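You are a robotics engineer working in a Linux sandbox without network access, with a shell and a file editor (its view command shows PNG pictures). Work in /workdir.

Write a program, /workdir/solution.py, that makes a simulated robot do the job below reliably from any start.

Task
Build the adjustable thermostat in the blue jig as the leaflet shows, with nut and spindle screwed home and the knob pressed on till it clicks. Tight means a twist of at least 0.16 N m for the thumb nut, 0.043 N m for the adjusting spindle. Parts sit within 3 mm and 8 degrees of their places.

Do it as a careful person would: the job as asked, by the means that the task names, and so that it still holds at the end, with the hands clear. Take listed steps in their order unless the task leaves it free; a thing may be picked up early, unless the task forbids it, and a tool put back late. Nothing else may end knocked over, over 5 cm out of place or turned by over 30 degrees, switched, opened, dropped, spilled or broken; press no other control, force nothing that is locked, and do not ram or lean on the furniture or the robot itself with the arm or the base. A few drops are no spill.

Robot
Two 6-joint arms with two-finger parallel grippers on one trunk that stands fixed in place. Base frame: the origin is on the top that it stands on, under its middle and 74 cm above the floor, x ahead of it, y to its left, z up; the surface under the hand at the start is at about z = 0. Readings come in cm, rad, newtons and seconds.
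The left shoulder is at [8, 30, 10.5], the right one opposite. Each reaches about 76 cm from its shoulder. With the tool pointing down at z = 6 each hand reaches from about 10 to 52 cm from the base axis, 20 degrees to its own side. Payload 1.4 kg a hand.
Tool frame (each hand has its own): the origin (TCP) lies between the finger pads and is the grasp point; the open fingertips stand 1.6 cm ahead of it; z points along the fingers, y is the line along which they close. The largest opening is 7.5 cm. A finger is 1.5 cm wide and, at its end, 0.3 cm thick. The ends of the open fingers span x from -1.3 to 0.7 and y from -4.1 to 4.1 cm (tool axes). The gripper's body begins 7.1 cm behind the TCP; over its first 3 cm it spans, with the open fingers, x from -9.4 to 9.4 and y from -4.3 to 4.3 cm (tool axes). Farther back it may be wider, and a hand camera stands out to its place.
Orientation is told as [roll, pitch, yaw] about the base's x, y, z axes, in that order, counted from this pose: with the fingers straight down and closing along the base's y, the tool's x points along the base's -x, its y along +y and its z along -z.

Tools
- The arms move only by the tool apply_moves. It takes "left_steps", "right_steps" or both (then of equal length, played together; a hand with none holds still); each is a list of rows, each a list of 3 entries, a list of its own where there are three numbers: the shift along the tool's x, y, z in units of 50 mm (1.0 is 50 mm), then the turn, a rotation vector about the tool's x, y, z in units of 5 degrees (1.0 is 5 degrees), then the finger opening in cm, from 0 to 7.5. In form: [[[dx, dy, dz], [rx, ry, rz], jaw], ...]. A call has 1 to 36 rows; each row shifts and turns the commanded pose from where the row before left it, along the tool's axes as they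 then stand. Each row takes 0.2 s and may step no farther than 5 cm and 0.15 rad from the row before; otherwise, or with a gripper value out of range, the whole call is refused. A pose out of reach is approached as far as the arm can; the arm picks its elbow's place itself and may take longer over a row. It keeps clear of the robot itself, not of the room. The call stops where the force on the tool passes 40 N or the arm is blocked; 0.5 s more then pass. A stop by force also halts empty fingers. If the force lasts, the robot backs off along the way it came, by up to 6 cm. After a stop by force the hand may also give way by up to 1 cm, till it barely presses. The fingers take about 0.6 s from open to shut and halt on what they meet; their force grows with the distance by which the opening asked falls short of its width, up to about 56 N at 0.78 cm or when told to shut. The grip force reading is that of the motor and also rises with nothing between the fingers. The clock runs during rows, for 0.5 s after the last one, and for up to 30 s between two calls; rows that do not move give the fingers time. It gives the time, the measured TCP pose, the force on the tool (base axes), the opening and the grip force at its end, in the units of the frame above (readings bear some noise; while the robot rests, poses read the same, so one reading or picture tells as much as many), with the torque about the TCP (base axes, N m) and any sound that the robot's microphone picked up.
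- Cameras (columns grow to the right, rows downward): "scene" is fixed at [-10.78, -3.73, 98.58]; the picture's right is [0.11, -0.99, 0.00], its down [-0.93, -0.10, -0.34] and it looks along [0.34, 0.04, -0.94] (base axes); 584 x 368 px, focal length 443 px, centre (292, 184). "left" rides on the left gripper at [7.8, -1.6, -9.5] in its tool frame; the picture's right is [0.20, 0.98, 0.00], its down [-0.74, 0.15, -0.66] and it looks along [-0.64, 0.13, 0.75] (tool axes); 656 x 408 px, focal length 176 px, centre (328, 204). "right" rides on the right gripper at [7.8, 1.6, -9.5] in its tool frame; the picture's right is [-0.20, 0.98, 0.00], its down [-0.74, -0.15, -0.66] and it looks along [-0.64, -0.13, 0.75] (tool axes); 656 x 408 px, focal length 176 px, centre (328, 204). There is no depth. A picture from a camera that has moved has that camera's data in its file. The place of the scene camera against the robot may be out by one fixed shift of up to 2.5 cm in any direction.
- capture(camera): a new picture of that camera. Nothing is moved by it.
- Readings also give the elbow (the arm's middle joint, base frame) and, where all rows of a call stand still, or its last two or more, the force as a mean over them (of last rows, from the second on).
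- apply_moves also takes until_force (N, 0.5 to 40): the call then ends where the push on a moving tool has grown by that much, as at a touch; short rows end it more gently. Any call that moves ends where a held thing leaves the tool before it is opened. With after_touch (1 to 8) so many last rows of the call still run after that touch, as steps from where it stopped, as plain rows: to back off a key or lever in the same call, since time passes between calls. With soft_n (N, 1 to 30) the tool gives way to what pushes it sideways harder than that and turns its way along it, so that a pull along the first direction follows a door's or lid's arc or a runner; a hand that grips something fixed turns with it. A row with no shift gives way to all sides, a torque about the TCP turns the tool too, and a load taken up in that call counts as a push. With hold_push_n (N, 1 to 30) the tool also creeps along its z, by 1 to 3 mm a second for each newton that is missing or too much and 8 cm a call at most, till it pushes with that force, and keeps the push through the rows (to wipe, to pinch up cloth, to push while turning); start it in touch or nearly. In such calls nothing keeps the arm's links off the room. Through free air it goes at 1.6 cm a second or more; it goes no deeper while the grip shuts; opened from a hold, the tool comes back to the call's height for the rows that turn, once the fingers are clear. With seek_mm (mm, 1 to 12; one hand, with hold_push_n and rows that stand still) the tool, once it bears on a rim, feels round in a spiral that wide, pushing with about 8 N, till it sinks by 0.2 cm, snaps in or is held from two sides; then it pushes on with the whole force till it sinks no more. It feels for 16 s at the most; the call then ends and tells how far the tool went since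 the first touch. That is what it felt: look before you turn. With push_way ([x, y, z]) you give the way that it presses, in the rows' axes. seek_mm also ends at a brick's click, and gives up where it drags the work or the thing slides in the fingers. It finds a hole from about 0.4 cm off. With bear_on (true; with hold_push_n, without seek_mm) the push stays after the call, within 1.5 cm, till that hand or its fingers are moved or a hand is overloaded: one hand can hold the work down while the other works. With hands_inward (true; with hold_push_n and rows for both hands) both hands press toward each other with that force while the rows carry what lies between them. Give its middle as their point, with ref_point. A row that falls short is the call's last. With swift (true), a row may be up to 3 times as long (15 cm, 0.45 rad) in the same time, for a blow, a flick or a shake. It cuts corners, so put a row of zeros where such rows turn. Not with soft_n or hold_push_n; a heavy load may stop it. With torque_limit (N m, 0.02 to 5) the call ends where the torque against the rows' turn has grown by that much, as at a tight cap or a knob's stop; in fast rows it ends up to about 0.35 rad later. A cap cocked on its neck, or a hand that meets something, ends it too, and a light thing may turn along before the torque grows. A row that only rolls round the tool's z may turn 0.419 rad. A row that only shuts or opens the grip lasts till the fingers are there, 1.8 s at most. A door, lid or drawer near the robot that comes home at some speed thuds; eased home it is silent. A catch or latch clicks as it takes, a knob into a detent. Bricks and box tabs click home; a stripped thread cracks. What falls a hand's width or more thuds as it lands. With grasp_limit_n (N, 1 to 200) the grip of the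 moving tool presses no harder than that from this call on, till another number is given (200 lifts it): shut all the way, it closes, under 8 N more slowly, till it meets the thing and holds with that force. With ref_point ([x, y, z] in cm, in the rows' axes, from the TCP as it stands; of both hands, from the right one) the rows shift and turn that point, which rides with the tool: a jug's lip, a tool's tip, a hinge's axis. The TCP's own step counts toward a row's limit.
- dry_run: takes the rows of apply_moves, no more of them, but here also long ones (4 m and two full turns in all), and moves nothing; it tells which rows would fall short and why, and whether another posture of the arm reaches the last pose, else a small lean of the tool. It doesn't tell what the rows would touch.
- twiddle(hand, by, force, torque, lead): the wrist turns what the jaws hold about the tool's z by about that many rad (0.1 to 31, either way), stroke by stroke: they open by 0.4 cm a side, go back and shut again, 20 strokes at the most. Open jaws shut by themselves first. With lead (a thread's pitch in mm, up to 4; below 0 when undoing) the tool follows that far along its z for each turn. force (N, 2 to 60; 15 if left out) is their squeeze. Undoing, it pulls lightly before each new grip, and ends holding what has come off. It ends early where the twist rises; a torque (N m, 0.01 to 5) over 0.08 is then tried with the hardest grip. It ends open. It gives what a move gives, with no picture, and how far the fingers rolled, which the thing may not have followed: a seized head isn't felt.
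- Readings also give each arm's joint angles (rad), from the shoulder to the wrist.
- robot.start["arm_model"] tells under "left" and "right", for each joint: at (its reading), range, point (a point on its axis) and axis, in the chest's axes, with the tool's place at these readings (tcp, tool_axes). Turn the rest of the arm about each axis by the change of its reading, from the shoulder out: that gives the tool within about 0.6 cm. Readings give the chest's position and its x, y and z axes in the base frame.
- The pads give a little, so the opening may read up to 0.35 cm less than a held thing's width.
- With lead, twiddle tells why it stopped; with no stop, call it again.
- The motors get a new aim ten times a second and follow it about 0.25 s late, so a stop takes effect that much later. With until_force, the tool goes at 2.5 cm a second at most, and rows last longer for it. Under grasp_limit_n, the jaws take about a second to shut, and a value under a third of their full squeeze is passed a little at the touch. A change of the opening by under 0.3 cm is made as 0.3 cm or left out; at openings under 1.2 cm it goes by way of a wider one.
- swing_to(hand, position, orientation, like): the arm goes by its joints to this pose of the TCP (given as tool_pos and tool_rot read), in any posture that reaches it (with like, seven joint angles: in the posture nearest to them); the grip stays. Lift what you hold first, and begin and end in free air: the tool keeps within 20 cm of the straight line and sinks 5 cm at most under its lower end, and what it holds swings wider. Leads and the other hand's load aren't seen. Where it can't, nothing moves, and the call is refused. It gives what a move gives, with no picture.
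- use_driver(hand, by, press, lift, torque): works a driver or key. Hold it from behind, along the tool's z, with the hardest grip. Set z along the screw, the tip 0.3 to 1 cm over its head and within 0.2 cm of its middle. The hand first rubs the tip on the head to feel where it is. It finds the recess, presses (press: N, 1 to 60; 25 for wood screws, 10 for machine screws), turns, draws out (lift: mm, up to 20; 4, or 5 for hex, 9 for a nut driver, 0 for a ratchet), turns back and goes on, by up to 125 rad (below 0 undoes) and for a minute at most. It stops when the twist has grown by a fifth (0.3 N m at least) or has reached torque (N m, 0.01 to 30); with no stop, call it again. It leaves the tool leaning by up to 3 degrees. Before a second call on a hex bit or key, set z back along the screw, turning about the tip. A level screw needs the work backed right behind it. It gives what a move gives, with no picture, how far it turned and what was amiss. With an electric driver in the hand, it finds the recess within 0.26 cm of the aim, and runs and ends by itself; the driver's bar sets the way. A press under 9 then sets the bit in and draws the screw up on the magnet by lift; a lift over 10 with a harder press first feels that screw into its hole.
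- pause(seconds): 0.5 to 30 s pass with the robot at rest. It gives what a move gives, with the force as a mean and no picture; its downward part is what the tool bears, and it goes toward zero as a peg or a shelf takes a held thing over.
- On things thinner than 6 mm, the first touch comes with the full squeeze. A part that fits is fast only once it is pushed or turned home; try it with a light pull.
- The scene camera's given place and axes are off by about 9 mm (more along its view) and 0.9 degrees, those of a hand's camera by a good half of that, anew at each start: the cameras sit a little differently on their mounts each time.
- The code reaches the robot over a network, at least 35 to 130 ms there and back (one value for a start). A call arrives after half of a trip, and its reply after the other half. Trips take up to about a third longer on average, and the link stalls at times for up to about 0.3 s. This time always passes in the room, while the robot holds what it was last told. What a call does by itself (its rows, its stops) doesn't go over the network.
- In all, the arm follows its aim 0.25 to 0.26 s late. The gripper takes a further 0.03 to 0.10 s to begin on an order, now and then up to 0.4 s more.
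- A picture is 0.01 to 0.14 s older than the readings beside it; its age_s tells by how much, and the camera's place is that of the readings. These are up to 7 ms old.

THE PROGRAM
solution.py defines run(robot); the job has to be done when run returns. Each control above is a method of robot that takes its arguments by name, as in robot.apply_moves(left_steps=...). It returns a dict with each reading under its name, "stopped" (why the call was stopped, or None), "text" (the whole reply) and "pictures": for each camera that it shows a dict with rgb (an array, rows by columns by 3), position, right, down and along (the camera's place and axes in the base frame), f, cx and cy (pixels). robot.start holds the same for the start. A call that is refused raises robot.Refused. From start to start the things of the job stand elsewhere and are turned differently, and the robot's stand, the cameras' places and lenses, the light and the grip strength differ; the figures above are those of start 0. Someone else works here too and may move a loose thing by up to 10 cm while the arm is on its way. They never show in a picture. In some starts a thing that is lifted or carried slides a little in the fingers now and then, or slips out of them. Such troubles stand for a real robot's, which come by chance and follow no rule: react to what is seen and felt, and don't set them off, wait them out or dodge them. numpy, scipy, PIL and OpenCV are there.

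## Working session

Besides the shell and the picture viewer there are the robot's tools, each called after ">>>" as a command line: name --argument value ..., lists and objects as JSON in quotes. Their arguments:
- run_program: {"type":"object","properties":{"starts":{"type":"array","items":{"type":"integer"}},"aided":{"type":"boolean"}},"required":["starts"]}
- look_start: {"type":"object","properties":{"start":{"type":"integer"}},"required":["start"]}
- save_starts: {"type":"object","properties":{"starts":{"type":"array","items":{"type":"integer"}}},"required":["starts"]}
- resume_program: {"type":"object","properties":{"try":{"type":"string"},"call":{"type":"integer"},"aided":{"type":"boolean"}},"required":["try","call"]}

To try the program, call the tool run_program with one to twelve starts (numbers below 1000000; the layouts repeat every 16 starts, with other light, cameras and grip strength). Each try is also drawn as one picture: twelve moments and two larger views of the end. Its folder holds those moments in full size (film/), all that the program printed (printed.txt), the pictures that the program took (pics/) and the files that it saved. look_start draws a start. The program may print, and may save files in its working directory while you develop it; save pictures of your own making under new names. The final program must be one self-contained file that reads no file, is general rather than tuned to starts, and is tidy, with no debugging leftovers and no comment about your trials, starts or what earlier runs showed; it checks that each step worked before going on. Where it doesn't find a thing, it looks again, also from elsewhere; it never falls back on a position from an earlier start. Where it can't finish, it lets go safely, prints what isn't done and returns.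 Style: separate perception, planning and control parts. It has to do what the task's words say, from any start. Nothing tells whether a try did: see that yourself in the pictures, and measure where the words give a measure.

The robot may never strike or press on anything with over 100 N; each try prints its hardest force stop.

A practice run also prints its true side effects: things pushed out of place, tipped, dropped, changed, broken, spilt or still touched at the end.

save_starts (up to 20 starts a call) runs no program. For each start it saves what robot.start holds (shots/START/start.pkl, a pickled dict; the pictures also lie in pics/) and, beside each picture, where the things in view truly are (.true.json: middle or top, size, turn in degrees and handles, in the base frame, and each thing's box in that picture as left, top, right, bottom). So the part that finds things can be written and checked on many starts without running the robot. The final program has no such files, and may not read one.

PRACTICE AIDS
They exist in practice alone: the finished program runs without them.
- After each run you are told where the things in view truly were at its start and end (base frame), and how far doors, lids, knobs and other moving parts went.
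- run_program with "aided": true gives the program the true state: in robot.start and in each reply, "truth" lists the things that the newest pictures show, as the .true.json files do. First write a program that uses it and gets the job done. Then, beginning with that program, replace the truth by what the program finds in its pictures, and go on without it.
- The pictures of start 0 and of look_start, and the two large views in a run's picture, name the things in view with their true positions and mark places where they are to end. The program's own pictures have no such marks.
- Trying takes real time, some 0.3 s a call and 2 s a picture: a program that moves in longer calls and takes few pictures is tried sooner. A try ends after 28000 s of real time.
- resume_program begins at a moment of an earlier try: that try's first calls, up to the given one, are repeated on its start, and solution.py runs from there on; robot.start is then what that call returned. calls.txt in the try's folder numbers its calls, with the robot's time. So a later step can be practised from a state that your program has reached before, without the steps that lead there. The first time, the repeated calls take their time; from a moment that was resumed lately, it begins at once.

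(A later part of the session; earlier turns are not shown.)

```bash
cd /workdir && grep -h "SEATED" runs/026_start2/log.txt | cut -c1-150 | head -7; echo; grep -n "pin" runs/026_start8/log.txt | grep "look\|SEAT\|PICK" | sed 's/sig.*//; s/jig=[^ ]* //' | cut -c1-150 | sed -n 5,22p; grep -h "look4[5-9]" runs/026_start8/log.txt | sed 's/sig.*//' | cut -c1-170 | head -5; grep -h "REFIT" runs/026_start8/log.txt | head -8 | cut -c1-120
```

```text
[337 416s] SEATED bracket match 0.96/404 [-0.2 -0.3 0.0|0 0 0] h 0.00 tilt 0.3 T[22.5, 6.0, 4.0] -90/0 z[1.9, 6.1]
[473 507s] SEATED bimetal match 0.82/270 [-0.3 0.3 -0.1|0 0 14] h 0.49 tilt 0.4 T[22.5, 6.2, 2.8] -90/0 z[2.4, 3.1]
[700 662s] SEATED pin match 0.84/37 [0.2 -0.3 0.0|-1 9 -2094] h 0.65 tilt 0.5 T[22.5, 4.0, 3.2] -8/0 z[2.6, 3.9]
[788 747s] SEATED tube match 0.84/116 [-0.2 0.2 0.2|-5 -3 1563] h 0.64 tilt 0.4 T[22.5, 8.1, 3.6] -90/0 z[2.6, 4.6]
[925 856s] SEATED spacer match 0.67/102 [0.1 0.2 0.1|9 -11 -2618] h 0.63 tilt 0.8 T[22.6, 8.1, 2.9] 42/0 z[2.6, 3.2]
[1043 959s] SEATED copper match 0.81/354 [0.1 0.7 0.3|10 4 31] h 1.27 tilt 0.5 T[22.6, 7.8, 3.4] -88/0 z[3.2, 3.6]
[1173 1055s] SEATED spacer match 0.88/96 [-0.2 0.3 0.6|1 0 2094] h 1.42 tilt 0.1 T[22.5, 8.1, 3.6] -62/0 z[3.3, 3.9]

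214:[554 596s]   look63 pin=0.80/25 r[1.4 0.1 -0.3|1 1 3] part [0.0 0.0 -0.0|-0 0 -0] 
216:[557 598s]   look64 pin=0.73/26 r[-0.5 -0.0 -0.0|-1 -0 -0] part [0.0 -0.0 -0.0|-0 0 -0] 
218:[559 601s]   look65 pin=1.00/10 HELD[1 -0 1|1/0] r[-0.3 -0.1 0.0|-0 1 -2] part [-0.3 -0.0 0.1|-2 1 0] 
221:[564 606s] PICKED pin right 0.28 T[21.6, 15.4, 3.3] -63/0 z[2.7, 4.0]
228:[575 626s]   look66 pin=1.00/23 HELD[1 -0 -1|1/0] l[-1.5 0.0 -1.1|-5 4 -3] r[-0.6 -0.8 -0.1|5 1 2] part [0.3 -0.0 0.7|-2 4 -0] 
230:[582 634s]   look67 pin=0.83/18 HELD[2 -0 0|3/2] l[-0.0 0.0 0.0|-0 0 0] r[0.0 -0.7 0.4|3 0 1] part [0.1 0.0 0.1|-1 7 -0] 
232:[588 640s]   look68 pin=0.88/17 HELD[1 0 -1|3/2] l[0.3 0.1 0.1|-1 -0 0] r[-0.2 -0.0 -0.1|2 -2 0] part [0.0 -0.0 0.0|-3 0 0] 
234:[598 650s]   look69 pin=0.77/13 HELD[2 0 0|3/2] l[0.1 0.0 0.1|-0 -0 0] r[0.1 -0.7 0.2|2 1 2] part [0.0 -0.0 0.0|-2 0 0] 
236:[608 661s]   look70 pin=0.81/16 HELD[2 -0 -1|2/2] l[0.0 -0.0 0.0|0 -0 1] r[-1.0 1.0 -0.0|2 -0 -5] part [0.0 -0.0 -0.0|-1 -1 0] 
238:[615 668s]   look71 pin=0.69/13 HELD[1 0 -0|2/1] l[0.1 0.0 0.0|0 -0 0] r[0.5 -1.0 0.1|-0 1 4] part [0.0 -0.0 0.0|1 0 -0] 
240:[620 672s]   look72 pin=0.71/14 HELD[1 0 -0|2/1] l[0.1 -0.0 -0.0|1 0 -1] r[-0.2 -0.0 0.2|1 -0 0] part [0.0 -0.0 0.0|-1 0 0] 
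242:[626 679s]   look73 pin=0.57/7 HELD[1 0 0|2/2] l[-0.0 0.0 0.0|0 -0 -0] r[-0.1 -0.2 -0.1|3 -1 -1] part [0.0 -0.0 0.0|0 -1 0] 
244:[632 685s]   look74 pin=0.80/5 HELD[1 0 0|2/2] l[0.0 0.1 -0.0|-0 -0 0] r[0.5 -0.5 -0.2|-0 1 2] part [0.0 0.0 0.0|-2 -2 0] 
247:[639 691s]   look75 pin=0.47/30 l[0.0 -0.0 -0.0|-0 0 0] r[-0.6 -0.3 0.3|3 -1 0] part [0.0 0.0 -0.1|-1 1 -0] 
251:[648 703s]   look76 pin=0.23/26 l[-0.1 0.4 -0.4|-4 -1 1] part [-0.0 0.0 0.1|-2 -0 -0] 
254:[653 707s]   look77 pin=0.14/42 l[0.7 -0.2 0.0|0 -3 1] part [0.1 0.0 -0.0|-0 1 -0] 
[422 462s]   look45 bimet=0.98/199 jig=0.97/36 l[0.0 -0.3 0.2|0 -0 -2] part [-0.0 0.0 0.0|0 -0 -0] 
[425 465s]   look46 bimet=0.99/205 jig=0.93/30 l[-0.3 0.1 0.3|-0 0 0] part [-0.0 -0.0 0.0|0 -0 0] 
[427 467s]   look47 bimet=0.44/142 jig=1.00/11 HELD[-1 18 -0|0/0] l[-0.2 -0.8 -0.2|2 -1 3] part [-0.0 0.1 0.0|0 -0 -1] 
[441 489s]   look48 bimet=0.45/304 jig=0.87/645 HELD[2 11 -4|14/14] l[-0.8 -0.7 -0.3|-2 -2 1] r[-1.9 0.3 -1.3|8 7 0] part [-5.5 -0.2 -6.4|44 -236 2] 
[446 496s]   look49 bimet=0.56/300 jig=0.88/694 HELD[1 6 -0|1/2] l[-1.3 0.2 -0.5|-5 -5 -2] r[-0.0 0.2 0.1|-0 1 1] part [-5.3 0.0 -0.1|-4 -5 0] 
[427 467s] REFIT ['bimetal'] 0.44 -> 0.44 [-0.0 0.1 0.0|0 -0 -1]
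[441 489s] REFIT ['bimetal'] 0.16 -> 0.45 [-5.5 -0.2 -6.4|44 -236 2]
[446 496s] REFIT ['bimetal'] 0.45 -> 0.56 [-5.3 0.0 -0.1|-4 -5 0]
[453 504s] REFIT ['bimetal'] 0.53 -> 0.96 [-6.9 0.0 -0.0|-12 -10 13]
[1354 1358s] REFIT [''] 0.51 -> 0.51 [-0.3 0.1 -0.2|1 -2 -2]
```

```bash
cd /workdir && grep -n "shut\|transfer bimetal\|transfer pin" runs/026_start8/log.txt | cut -c1-200| sed -n 2,6p; cat > mont.py <<'E'
import sys,cv2,numpy as np
run,cols,scale=sys.argv[1],int(sys.argv[2]),float(sys.argv[3])
ims=[cv2.imread(f'runs/{run}/dbg/{int(n):04d}.jpg') for n in sys.argv[4:]]
ims=[cv2.resize(i,None,fx=scale,fy=scale,interpolation=cv2.INTER_AREA) for i in ims]
h,w=max(i.shape[0] for i in ims),max(i.shape[1] for i in ims)
ims=[np.pad(i,((0,h-i.shape[0]),(0,w-i.shape[1]),(0,0))) for i in ims]+[np.zeros((h,w,3),'u1')]*(-len(ims)%cols)
cv2.imwrite('v/m.png',np.vstack([np.hstack(ims[k:k+cols]) for k in range(0,len(ims),cols)]))
E
./py mont.py 026_start8 2 0.62 46 47 72 74 75 76
```

```text
153:[412 454s] transfer bimetal [19.15 27.48  1.42] 7.1s 47 0 1.37 left contact [ 2.02  0.   -0.24] toolz [ 0.    0.01 -1.  ] toolx [-0.06  1.    0.01] [0. 1. 0.]
162:[426 466s] shut 1.08 26.50
204:[524 574s] transfer pin [21.44 15.44 -0.  ] 4.4s 23 0 1.37 right contact [-0.4   0.    0.67] toolz [-0.  0. -1.] toolx [ 1.  0. -0.] [-0.01 -1.   -0.  ]
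217:[558 600s] shut 0.28 24.10
```

View /workdir/v/m.png

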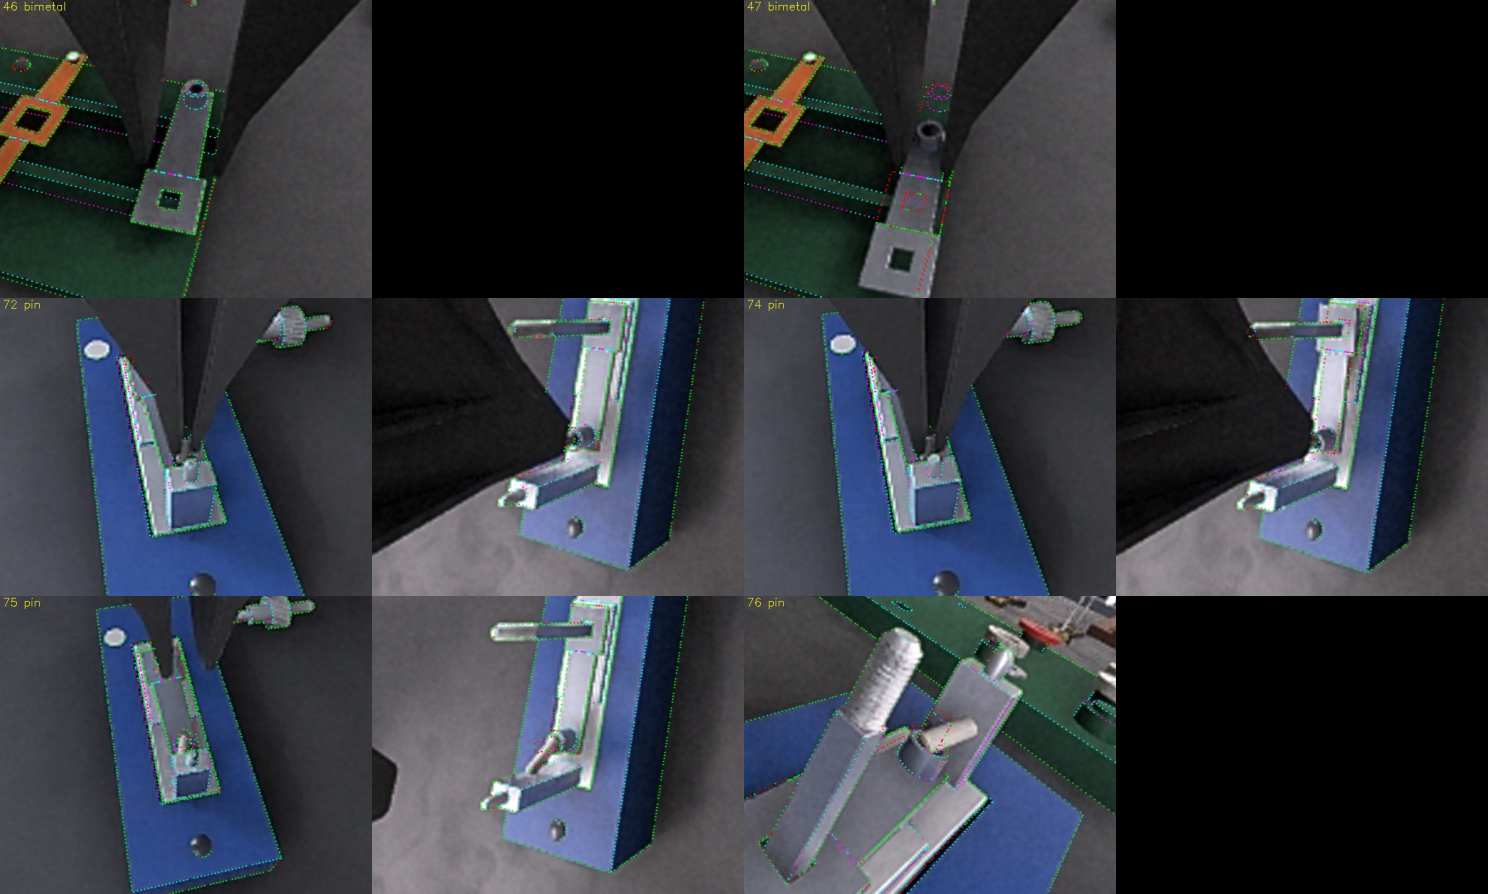

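```bash
cd /workdir && grep -h "look2[89] \|look3[0-4] \|REFIT" runs/026_start8/log.txt | sed 's/sig.*//' | cut -c1-170 | head -7; grep -h "look13[2-6] " runs/026_start11/log.txt | sed 's/sig.*//' | cut -c1-170; ./py mont.py 026_start8 2 0.62 29 32; cp v/m.png v/m1.png; ./py mont.py 026_start7 2 0.62 171 174; ./py -c "
import cv2,numpy as np
cv2.imwrite('v/m.png',np.vstack([cv2.imread('v/m1.png'),cv2.imread('v/m.png')]))"
```

```text
[260 337s]   look28 brack=0.70/194 HELD[0 0 0|0/0] r[-0.3 -0.5 -0.0|-0 -0 2] part [-0.2 0.3 -0.1|2 4 1] 
[276 358s]   look29 brack=0.78/427 jig=0.98/467 HELD[3 0 -1|1/7] l[0.0 0.5 -0.9|-6 3 1] r[-1.3 0.9 0.3|11 -5 2] part [0.1 0.7 1.7|133 -6 -5] 
[286 369s]   look30 brack=0.78/384 jig=0.94/548 HELD[2 0 -2|7/1] l[-0.4 -0.1 -0.3|0 -0 1] r[-0.9 0.4 0.0|5 -1 -2] part [0.0 -0.0 0.0|3 -0 1] 
[293 375s]   look31 brack=0.83/384 jig=0.91/551 HELD[3 -0 -2|7/1] l[-0.0 0.0 -0.2|1 0 -1] r[0.1 -0.2 -0.1|1 -2 -0] part [0.0 -0.0 -0.0|1 0 0] 
[297 380s]   look32 brack=0.78/377 jig=0.94/551 HELD[2 0 -2|7/1] l[-0.0 0.0 -0.0|0 0 -0] r[-0.4 0.0 0.1|1 2 1] part [0.0 -0.0 0.0|1 -0 1] 
[300 382s]   look33 brack=0.79/379 jig=0.91/546 HELD[3 0 -2|7/1] l[-0.0 0.0 -0.0|0 0 -0] r[-0.0 0.1 0.1|-0 -1 -0] part [0.0 -0.0 0.0|1 -0 0] 
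[306 388s]   look34 brack=0.83/371 jig=0.92/663 HELD[4 0 -1|7/2] l[0.0 0.0 -0.0|0 0 -0] r[1.3 0.7 -0.3|2 -0 3] part [0.1 -0.2 0.1|9 -4 -4] 
[1105 1037s]   look132 brass=0.79/347 jig=0.94/521 HELD[-0 3 -2|2/2] l[-0.1 -0.1 -0.0|-0 1 1] r[0.0 -0.0 0.0|0 -0 -0] part [0.0 0.0 -0.0|1 0 -0] 
[1111 1050s]   look133 brass=0.67/331 jig=0.94/504 HELD[1 3 -2|10/2] l[-0.2 0.1 -0.2|-1 0 -1] r[0.0 -0.0 -0.0|0 -0 -0] part [0.1 0.2 0.0|-1 5 -12] 
[1119 1058s]   look134 brass=0.81/306 jig=0.94/537 l[-0.3 -0.4 0.0|-2 2 1] r[0.1 0.1 -0.2|1 -0 1] part [-0.5 0.2 -0.3|2 -4 -19] 
[1145 1071s]   look135 space=0.93/81 jig=0.93/369 r[-0.5 0.0 -0.3|2 7 -2] part [0.4 -0.3 -0.0|0 -0 0] 
[1147 1073s]   look136 space=0.94/83 jig=0.97/304 r[0.0 -0.5 -0.3|1 3 4] part [-0.1 -0.0 0.0|0 -0 0] 
```

View /workdir/v/m.png

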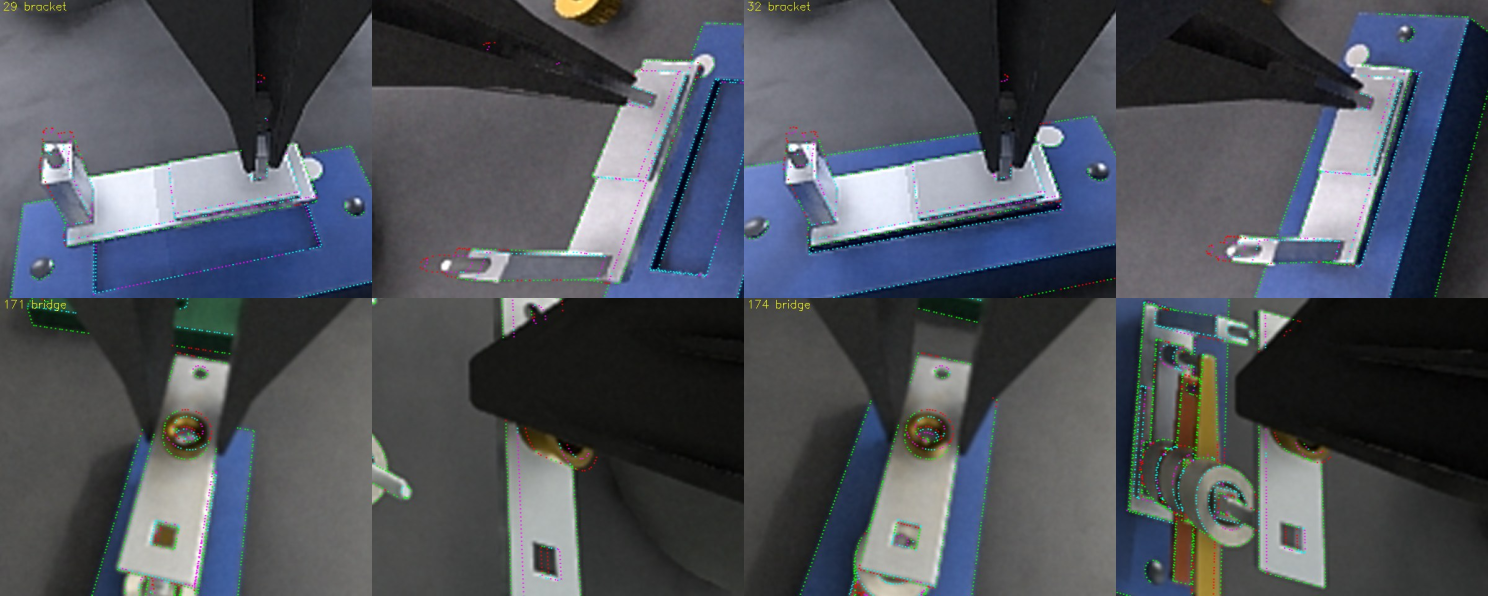

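```bash
cd /workdir && ls && wc -l src/*.py harness.py && df -h . | tail -1
```

```text
__pycache__
am.py
am_left.pkl
am_right.pkl
ba.pkl
ba.py
ba0.py
ba1.py
bav.py
cams0.pkl
dev.py
e1.py
e2.py
e3.py
e4.py
ed.py
fb.pkl
fb.py
harness.py
mont.py
old
pics
pm.py
py
runs
shots
sol_noscrew.py
solution.py
src
start0
t1.py
t10.py
t11.py
t12.py
t13.py
t14.py
t15.py
t2.py
t3.py
t4.py
t5.py
t6.py
t7.py
t8.py
t9.pkl
t9.py
v
vw.py
   300 src/a_geometry.py
    91 src/b_models.py
   384 src/c_fit.py
   294 src/d_find.py
    74 src/e_kinematics.py
   278 src/f_arm.py
   141 src/g_scene.py
   264 src/h_plan.py
   464 src/i_job.py
   166 harness.py
  2456 total
/dev/vda        252G  6.0G   76G   8% /
```

```bash
cd /workdir && cat src/a_geometry.py src/b_models.py
```

```text
"""Builds the adjustable thermostat in the blue jig.

Lengths are in cm, angles in rad, forces in N.  The file has four parts:
geometry (poses and solid models), perception (finding and measuring things in
pictures), control (moving the soft arms exactly) and planning (what to do).
"""
import collections
import contextlib
import copy
import functools
import itertools

import cv2
import numpy as np
from scipy.spatial import cKDTree
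from scipy.spatial.transform import Rotation
from scipy.special import ndtr

# =============================================================================
# Geometry: poses
# =============================================================================

UP = np.array([0.0, 0.0, 1.0])
TOOL_DOWN = np.diag([-1.0, 1.0, -1.0])


def unit(v):
    v = np.asarray(v, float)
    return v / np.maximum(np.linalg.norm(v, axis=-1, keepdims=True), 1e-12)


def turn(vector):
    """Rotation matrix of a rotation vector."""
    return cv2.Rodrigues(np.asarray(vector, float))[0]


def turn_of(matrix):
    """Rotation vector of a rotation matrix."""
    return Rotation.from_matrix(matrix).as_rotvec()


def pose(place=(0, 0, 0), rotation=None):
    """4x4 pose from a place and a rotation matrix, rotation vector or yaw."""
    result = np.eye(4)
    result[:3, 3] = place
    if rotation is not None:
        rotation = np.asarray(rotation, float)
        if rotation.ndim == 0:
            rotation = rotation * UP
        result[:3, :3] = rotation if rotation.ndim == 2 else turn(rotation)
    return result


def inverse(t):
    return pose(-t[:3, :3].T @ t[:3, 3], t[:3, :3].T)


def carry(t, points):
    return np.asarray(points, float) @ t[:3, :3].T + t[:3, 3]


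def carry_all(poses, points):
    return points @ np.swapaxes(poses[..., :3, :3], -1, -2) + poses[..., None, :3, 3]


def twist_between(a, b):
    """Shift and turn, in the axes of a, that lead from pose a to pose b."""
    step = inverse(a) @ b
    return np.r_[step[:3, 3], turn_of(step[:3, :3])]


def twist_rates(t):
    """The twist of a frame that rides at this pose on another, for each unit of the other's twist."""
    rates = np.eye(6)
    rates[:3, 3:] = np.cross(np.eye(3), t[:3, 3]).T
    return np.kron(np.eye(2), t[:3, :3].T) @ rates


def yaw_of(t):
    return np.arctan2(t[1, 0], t[0, 0])


def tilt_of(t):
    return np.arccos(np.clip(t[2, 2], -1, 1))


def wrap(angle, period=2 * np.pi):
    return (angle + period / 2) % period - period / 2


# =============================================================================
# Geometry: solid models
# =============================================================================

class Prism:
    """A convex piece along z, with holes that reach down from its top."""
    SIDES = 16

    def __init__(self, low, high, paint=None, holes=(), corners=None, centre=None, radii=None):
        self.low, self.high, self.paint, self.holes = low, high, paint, holes
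        self.corners = None if corners is None else np.array(corners, float)
        self.centre = None if centre is None else np.array(centre, float)
        self.radii = radii

    def slope(self):
        return (self.radii[0] - self.radii[1]) / (self.high - self.low)

    def planes(self, as_hole=False):
        """Rows (normal, offset) with normal . p <= offset inside."""
        rows = [[0, 0, 1, self.high], [0, 0, -1, -self.low]]
        if self.corners is not None:
            for a, b in zip(self.corners, np.roll(self.corners, -1, 0)):
                normal = unit([b[1] - a[1], a[0] - b[0]])
                rows.append([*normal, 0, normal @ a])
            return np.array(rows)
        shrink = 1.0 if as_hole else np.cos(np.pi / self.SIDES)
        for angle in np.arange(self.SIDES) * 2 * np.pi / self.SIDES:
            normal = np.array([np.cos(angle), np.sin(angle)])
            slope = self.slope() * shrink
            rows.append([*normal, slope, normal @ self.centre + self.radii[0] * shrink + slope * self.low])
        return np.array(rows)

    def edges(self, step, as_hole=False):
        """Rows (point, tangent, normal of one face, normal of the other)."""
        rows = []
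        side = -1.0 if as_hole else 1.0

        def shares(length):
            count = max(2, int(length / step + 0.637))
            return (np.arange(count) + 0.5) / count

        def add(points, tangent, first, second):
            rows.append(np.hstack(np.broadcast_arrays(points, tangent, first, second)))

        for level, (z, cap) in enumerate(((self.low, -UP), (self.high, UP))):
            if self.corners is None:
                angle = 2 * np.pi * shares(2 * np.pi * self.radii[level])
                out = np.c_[np.cos(angle), np.sin(angle), 0 * angle]
                add(np.r_[self.centre, z] + self.radii[level] * out, np.cross(UP, out), cap,
                    side * unit(out + self.slope() * UP))
                continue
            for a, b in zip(self.corners, np.roll(self.corners, -1, 0)):
                along = np.r_[b - a, 0]
                add(np.r_[a, z] + shares(np.linalg.norm(along))[:, None] * along, unit(along), cap,
                    side * np.cross(unit(along), UP))
        if self.corners is not None:
            normals = side * self.planes()[2:, :3]
            height = self.high - self.low
            for i, corner in enumerate(self.corners):
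                add(np.r_[corner, self.low] + shares(height)[:, None] * height * UP, UP, normals[i], normals[i - 1])
        return np.vstack(rows)

    def outline(self, eye, step):
        """Points, tangents and normals on the two lines where a round side turns away from the eye."""
        count = max(1, int((self.high - self.low) / step + 0.637))
        share = (np.arange(count) + 0.5) / count
        z = self.low + share * (self.high - self.low)
        radius = self.radii[0] + share * (self.radii[1] - self.radii[0])
        towards = eye[:2] - self.centre
        cosine = (radius[0] - self.slope() * (eye[2] - z[0])) / max(np.linalg.norm(towards), 1e-6)
        if abs(cosine) >= 1:
            return np.zeros((0, 9))
        rows = []
        for angle in np.arctan2(towards[1], towards[0]) + np.array([1, -1]) * np.arccos(cosine):
            out = np.array([np.cos(angle), np.sin(angle), 0])
            points = np.r_[self.centre, 0] + radius[:, None] * out + z[:, None] * UP
            rows.append(np.hstack(np.broadcast_arrays(points, unit(UP - self.slope() * out),
                                                      unit(out + self.slope() * UP))))
        return np.vstack(rows)


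class Hull:
    """A convex piece given by its corners and its faces (lists of corner numbers)."""
    holes, radii = (), None

    def __init__(self, corners, faces, paint=None):
        self.corners, self.faces, self.paint = np.array(corners, float), faces, paint

    def planes(self):
        rows = []
        for face in self.faces:
            points = self.corners[list(face)]
            normal = np.linalg.svd(points - points.mean(0))[2][2]
            normal *= np.sign(normal @ (points.mean(0) - self.corners.mean(0)))
            rows.append([*normal, (points @ normal).min()])
        return np.array(rows)

    def edges(self, step):
        rows, normals = [], self.planes()[:, :3]
        for i, j in itertools.combinations(range(len(self.faces)), 2):
            shared = sorted(set(self.faces[i]) & set(self.faces[j]))
            if len(shared) == 2:
                a, b = self.corners[shared]
                count = max(2, int(np.linalg.norm(b - a) / step + 0.637))
                points = a + ((np.arange(count) + 0.5) / count)[:, None] * (b - a)
                rows.append(np.hstack(np.broadcast_arrays(points, unit(b - a), normals[i], normals[j])))
        return np.vstack(rows)


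def block(x0, x1, y0, y1, low, high, paint=None, holes=()):
    return Prism(low, high, paint, holes, corners=[(x0, y0), (x1, y0), (x1, y1), (x0, y1)])


def square(x, y, half, low, high, paint=None, holes=()):
    return block(x - half, x + half, y - half, y + half, low, high, paint, holes)


def disc(x, y, radius, low, high, paint=None, holes=(), top=None):
    return Prism(low, high, paint, holes, centre=(x, y), radii=(radius, radius if top is None else top))


def taper(x0, x1, half0, half1, low, high, paint=None):
    return Prism(low, high, paint, corners=[(x0, -half0), (x1, -half1), (x1, half1), (x0, half0)])


def ray_span(planes, eye, rays):
    """Where rays from the eye enter and leave a convex piece, in ray lengths."""
    speed = rays @ planes[:, :3].T
    speed[np.abs(speed) < 1e-9] = 1e-9
    at = (planes[:, 3] - planes[:, :3] @ eye) / speed
    return np.where(speed < 0, at, -np.inf).max(1), np.where(speed > 0, at, np.inf).min(1)


class Shape:
    """A rigid thing made of convex pieces: gives its edges and what rays hit."""

    def __init__(self, pieces, step=0.08):
        self.pieces, self.step = pieces, step
        self.planes = [piece.planes() for piece in pieces]
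        self.hole_planes = [[hole.planes(True) for hole in piece.holes] for piece in pieces]
        for holes in itertools.chain(*self.hole_planes):
            holes[:2, 3] += 1e-3
        rows, self.balls = [], []
        for piece in pieces:
            own = piece.edges(step)
            middle = (own[:, :3].min(0) + own[:, :3].max(0)) / 2
            self.balls.append((middle, np.linalg.norm(own[:, :3] - middle, axis=1).max() + step))
            rows.append(np.vstack([own] + [hole.edges(step, True) for hole in piece.holes]))
        self.edges = np.vstack(rows)
        self.edges = self.edges[self._real_edges(self.edges)]
        self.box = np.array([self.edges[:, :3].min(0), self.edges[:, :3].max(0)])
        self.middle = self.box.mean(0)
        self.radius = np.linalg.norm(self.edges[:, :3] - self.middle, axis=1).max()

    def contains(self, points, margin=0.0):
        def within(planes, slack):
            return (points @ planes[:, :3].T <= planes[:, 3] + slack).all(1)
        result = np.zeros(len(points), bool)
        for planes, holes in zip(self.planes, self.hole_planes):
            inside = within(planes, margin)
            for hole in holes:
                inside &= ~within(hole, -margin)
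            result |= inside
        return result

    def _real_edges(self, rows):
        """Drops the edges along which two pieces join flush."""
        point, first, second = rows[:, :3], rows[:, 6:9], rows[:, 9:12]
        beside_first = self.contains(point + 0.04 * first - 0.04 * second)
        beside_second = self.contains(point - 0.04 * first + 0.04 * second)
        beyond = self.contains(point + 0.04 * first + 0.04 * second)
        return ~(beside_first ^ beside_second) | (beyond & ~(beside_first & beside_second))

    def cast(self, eye, rays):
        """Distance along each unit ray to the first hit (inf: none), and the piece hit."""
        nearest, which = np.full(len(rays), np.inf), np.full(len(rays), -1)
        for number, (middle, radius) in enumerate(self.balls):
            towards = middle - eye
            near = np.flatnonzero((rays @ towards) ** 2 > towards @ towards - radius ** 2)
            if not len(near):
                continue
            enter, leave = ray_span(self.planes[number], eye, rays[near])
            for hole in self.hole_planes[number]:
                hole_in, hole_out = ray_span(hole, eye, rays[near])
                enter = np.where((hole_in <= enter) & (enter < hole_out), hole_out, enter)
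            hit = (enter < leave) & (enter > 0) & (enter < nearest[near])
            nearest[near[hit]], which[near[hit]] = enter[hit], number
        return nearest, which

    def contour(self, eye):
        """Edge samples that face the eye: rows (point, tangent, outward normal), and whether
        each lies on the outline (True) or on a crease between two visible faces."""
        towards = eye - self.edges[:, :3]
        first = (towards * self.edges[:, 6:9]).sum(1) > 0
        second = (towards * self.edges[:, 9:12]).sum(1) > 0
        shown = first | second
        hidden_face = np.where(first[:, None], self.edges[:, 9:12], self.edges[:, 6:9])
        sides = [piece.outline(eye, self.step) for piece in self.pieces if piece.radii is not None]
        rows = np.vstack([np.c_[self.edges[:, :6], hidden_face][shown]] + sides)
        return rows, np.r_[(first ^ second)[shown], np.ones(len(rows) - shown.sum(), bool)]

    def distance(self, points, within):
        """A lower bound of each point's distance from the solid; holes count as filled."""
        result = np.full(len(points), float(within))
        for planes, (middle, radius) in zip(self.planes, self.balls):
            near = np.flatnonzero(((points - middle) ** 2).sum(1) < (radius + within) ** 2)
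            if len(near):
                lengths = np.linalg.norm(planes[:, :3], axis=1)
                result[near] = np.minimum(result[near], ((points[near] @ planes[:, :3].T - planes[:, 3]) / lengths).max(1))
        return result
from a_geometry import *
# =============================================================================
# Geometry: the kit and the hand
# =============================================================================
# The fixtures' x runs to the robot's right, their y away from it.  A part's z
# is its axis in the finished thermostat, and its x points from stud to post.

PLATE = 0.12          # thickness of the three blades
SPACER = 0.62         # height of a ceramic spacer
JIG_FLOOR = 1.9       # height of the pocket's floor
STUD_X, STUD_TOP, PAD_TOP, POST_TOP = -2.1, 4.2, 0.5, 2.76
CUP_X, CUP_TOP, BUSH_X, BUSH_TOP = 4.1, 0.7, 2.8, 0.7
BOARD_TOP, PEG_SEAT, RAIL_TOP, RACK_FLOOR = 1.6, 2.4, 1.4, 0.48
BOARD_PEGS = ((-4.4, -6.0), (0.0, -6.0), (4.4, -6.0), (-4.4, -1.2), (4.4, -1.2))
SPINDLE_HOLE = (4.4, 3.6)
TIP, TIP_NEAR, TIP_FAR = 1.6, 0.74, -0.5      # the finger's end, in the tool frame


def screws(x, y, z):
    return [disc(side * x, y, 0.345, z, z + 0.04, "screw") for side in (1, -1)]


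def peg(x, y, seat, spigot):
    return [disc(x, y, seat, BOARD_TOP, PEG_SEAT, "green"), disc(x, y, spigot, PEG_SEAT, 2.66, "green")]


def blade(paint, hole, arm, tail=None):
    """Only the top face of a blade shows clearly in pictures, so the model is thinner than the blade."""
    low = PLATE - 0.03
    pieces = [square(0, 0, 0.9, low, PLATE, paint, [square(0, 0, hole, low, PLATE)]), taper(0.9, *arm, low, PLATE, paint)]
    return pieces + ([taper(-3.0, -0.9, tail, tail, low, PLATE, paint)] if tail else [])


def annulus(paint, radius, bore, height):
    return [disc(0, 0, radius, 0, height, paint, [disc(0, 0, bore, 0, height)])]


def finger(side):
    """One finger; y counts from its pad.  Sections are (z, near x, far x, inner y, outer y)."""
    sections = ((TIP, TIP_NEAR, TIP_FAR, 0.0, 0.217), (-1.3, 0.905, -2.83, 0.04, 0.63),
                (-5.47, 0.955, -6.47, 0.29, 2.32), (-6.1, 0.95, -8.0, 0.36, 2.38))
    rings = [[(near, side * inner, z), (far, side * inner, z), (far, side * outer, z), (near, side * outer, z)]
             for z, near, far, inner, outer in sections]
    faces = [(0, 1, 2, 3), (4, 5, 6, 7), (0, 1, 5, 4), (1, 2, 6, 5), (2, 3, 7, 6), (3, 0, 4, 7)]
    return Shape([Hull(a + b, faces, "hand") for a, b in zip(rings, rings[1:])], 0.15)


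SHAPES = {name: Shape(pieces, step) for name, step, pieces in (
    ("jig", 0.12, [block(-6.3, 6.3, -2.6, 2.6, 0, 2.19, "blue", [block(-3.765, 3.765, -1.16, 1.16, JIG_FLOOR, 2.19)]),
                   disc(-4.3, -1.9, 0.49, 2.19, 2.21, "white"), *screws(5.41, 0, 2.19)]),
    ("board", 0.15, [block(-6.6, 6.6, -8.2, 8.2, 0, BOARD_TOP, "green",
                           [square(-4.4, 3.6, 0.475, 0.6, BOARD_TOP), disc(*SPINDLE_HOLE, 0.345, 0.6, BOARD_TOP),
                            disc(0, -1.1, 0.26, 0.9, BOARD_TOP)]),
                     *(piece for place in BOARD_PEGS[:3] for piece in peg(*place, 0.845, 0.565)),
                     *peg(*BOARD_PEGS[3], 0.5, 0.23), *peg(*BOARD_PEGS[4], 0.7, 0.25), *screws(5.6, 7.22, BOARD_TOP)]),
    ("rack", 0.15, [block(-4.4, 4.4, -8.8, 8.8, 0, RACK_FLOOR, "green"), *screws(3.6, 0, RACK_FLOOR),
                    *(block(x - 0.2, x + 0.2, -8.6, 8.6, RACK_FLOOR, RAIL_TOP - 0.02, "green") for x in (-1.5, 1.5))]),
    ("bracket", 0.08, [block(-3.7, 3.7, -1.1, 1.1, 0, 0.29, "steel"), block(-3.2, 0.58, -1.0, 1.0, 0.29, PAD_TOP, "steel"),
                       square(STUD_X, 0, 0.245, PAD_TOP, 2.9, "steel"), disc(STUD_X, 0, 0.25, 2.9, 4.02, "steel"),
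                       disc(STUD_X, 0, 0.25, 4.02, STUD_TOP - 0.03, "steel", top=0.15),
                       block(2.96, 3.65, -0.6, 0.6, 0.29, POST_TOP, "steel"), disc(3.3, 0, 0.2, POST_TOP, 3.29, "steel"),
                       disc(3.3, 0, 0.2, 3.29, 3.44, "steel", top=0.11)]),
    ("bimetal", 0.08, blade("zinc", 0.3, (4.6, 0.65, 0.55))
     + [disc(CUP_X, 0, 0.4, PLATE, CUP_TOP, "zinc", [disc(CUP_X, 0, 0.28, 0.2, CUP_TOP)])]),
    ("copper", 0.08, blade("copper", 0.473, (3.5, 0.455, 0.352), 0.325) + [disc(3.1, 0, 0.2, PLATE, 0.39, "steel")]),
    ("brass", 0.08, blade("brass", 0.473, (4.4, 0.455, 0.26), 0.405)),
    ("bridge", 0.08, [block(-1.0, 6.0, -0.9, 0.9, 0, 0.19, "steel",
                            [square(0, 0, 0.3, 0, 0.19), disc(5.4, 0, 0.25, 0, 0.19), disc(BUSH_X, 0, 0.33, 0, 0.19)]),
                      disc(BUSH_X, 0, 0.65, 0.19, BUSH_TOP, "brass", [disc(BUSH_X, 0, 0.41, 0.19, BUSH_TOP)])]),
    ("spacer", 0.08, annulus("white", 1.105, 0.665, SPACER)),
    ("washer", 0.06, annulus("steel", 0.705, 0.32, 0.17)),
    ("ring", 0.08, annulus("red", 1.21, 0.39, 0.42)),
    ("nut", 0.08, annulus("brass", 1.2, 0.33, 1.2)),
    ("pin", 0.05, [disc(0, 0, 0.198, 0, 1.27, "white")]),
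    ("tube", 0.06, [square(0, 0, 0.425, 0, 2.08, "white", [square(0, 0, 0.286, 0, 2.08)])]),
    ("knob", 0.08, [disc(0, 0, 1.28, 0, 1.4, "black"), disc(0, 0, 1.28, 1.4, 1.7, "table", top=1.06)]),      # its top shines
    ("spindle", 0.08, [disc(0, 0, 0.28, 0, 1.0, "steel"), disc(0, 0, 0.5, 1.0, 2.0, "steel"),
                       disc(0, 0, 0.9, 2.0, 3.0, "steel"), disc(0, 0, 0.3, 3.0, 4.5, "steel"),
                       disc(0, 0, 0.3, 4.5, 4.68, "steel", top=0.15)]),
    ("palm", 2.0, [block(-9.6, 1.0, -6.3, 6.3, -7.6, -6.1, "hand"), block(-9.4, 0.4, -4.7, 4.7, -10.2, -7.6, "hand"),
                   disc(-4.5, 0, 3.3, -20.0, -10.2, "hand")]),
    ("stalk", 1.5, [block(6.9, 9.9, -3.0, 3.0, -12.0, -8.8, "hand"), block(-1.0, 6.9, -2.0, 2.0, -16.0, -10.5, "hand")]),
    ("leaflet", 3.0, [Hull([(x, y, z) for x in (-21.5, 21.5) for y, z in ((0, 0), (13.0, 27.0), (20.0, 0))],
                           [(0, 1, 2), (3, 4, 5), (0, 1, 4, 3), (1, 2, 5, 4), (2, 0, 3, 5)], "white")]),
    ("link", 3.0, [disc(0, 0, 4.2, -3.0, 30.0, "hand")]),
    ("foot", 3.0, [block(-5.0, 6.0, -5.5, 5.5, 0, 14.0, "hand")]),
    ("trunk", 3.0, [disc(0, 0, 5.0, 0, 4.5, "hand"), disc(0, 0, 4.0, 4.5, 60.0, "hand")]),
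)}
FINGERS = (finger(1), finger(-1))
ATTITUDES = {"upright": (0, 0, 0), "lying": (0, np.pi / 2, 0), "flipped": (np.pi, 0, 0)}
ROUND = ("spacer", "washer", "ring", "nut", "pin", "knob", "spindle")
```

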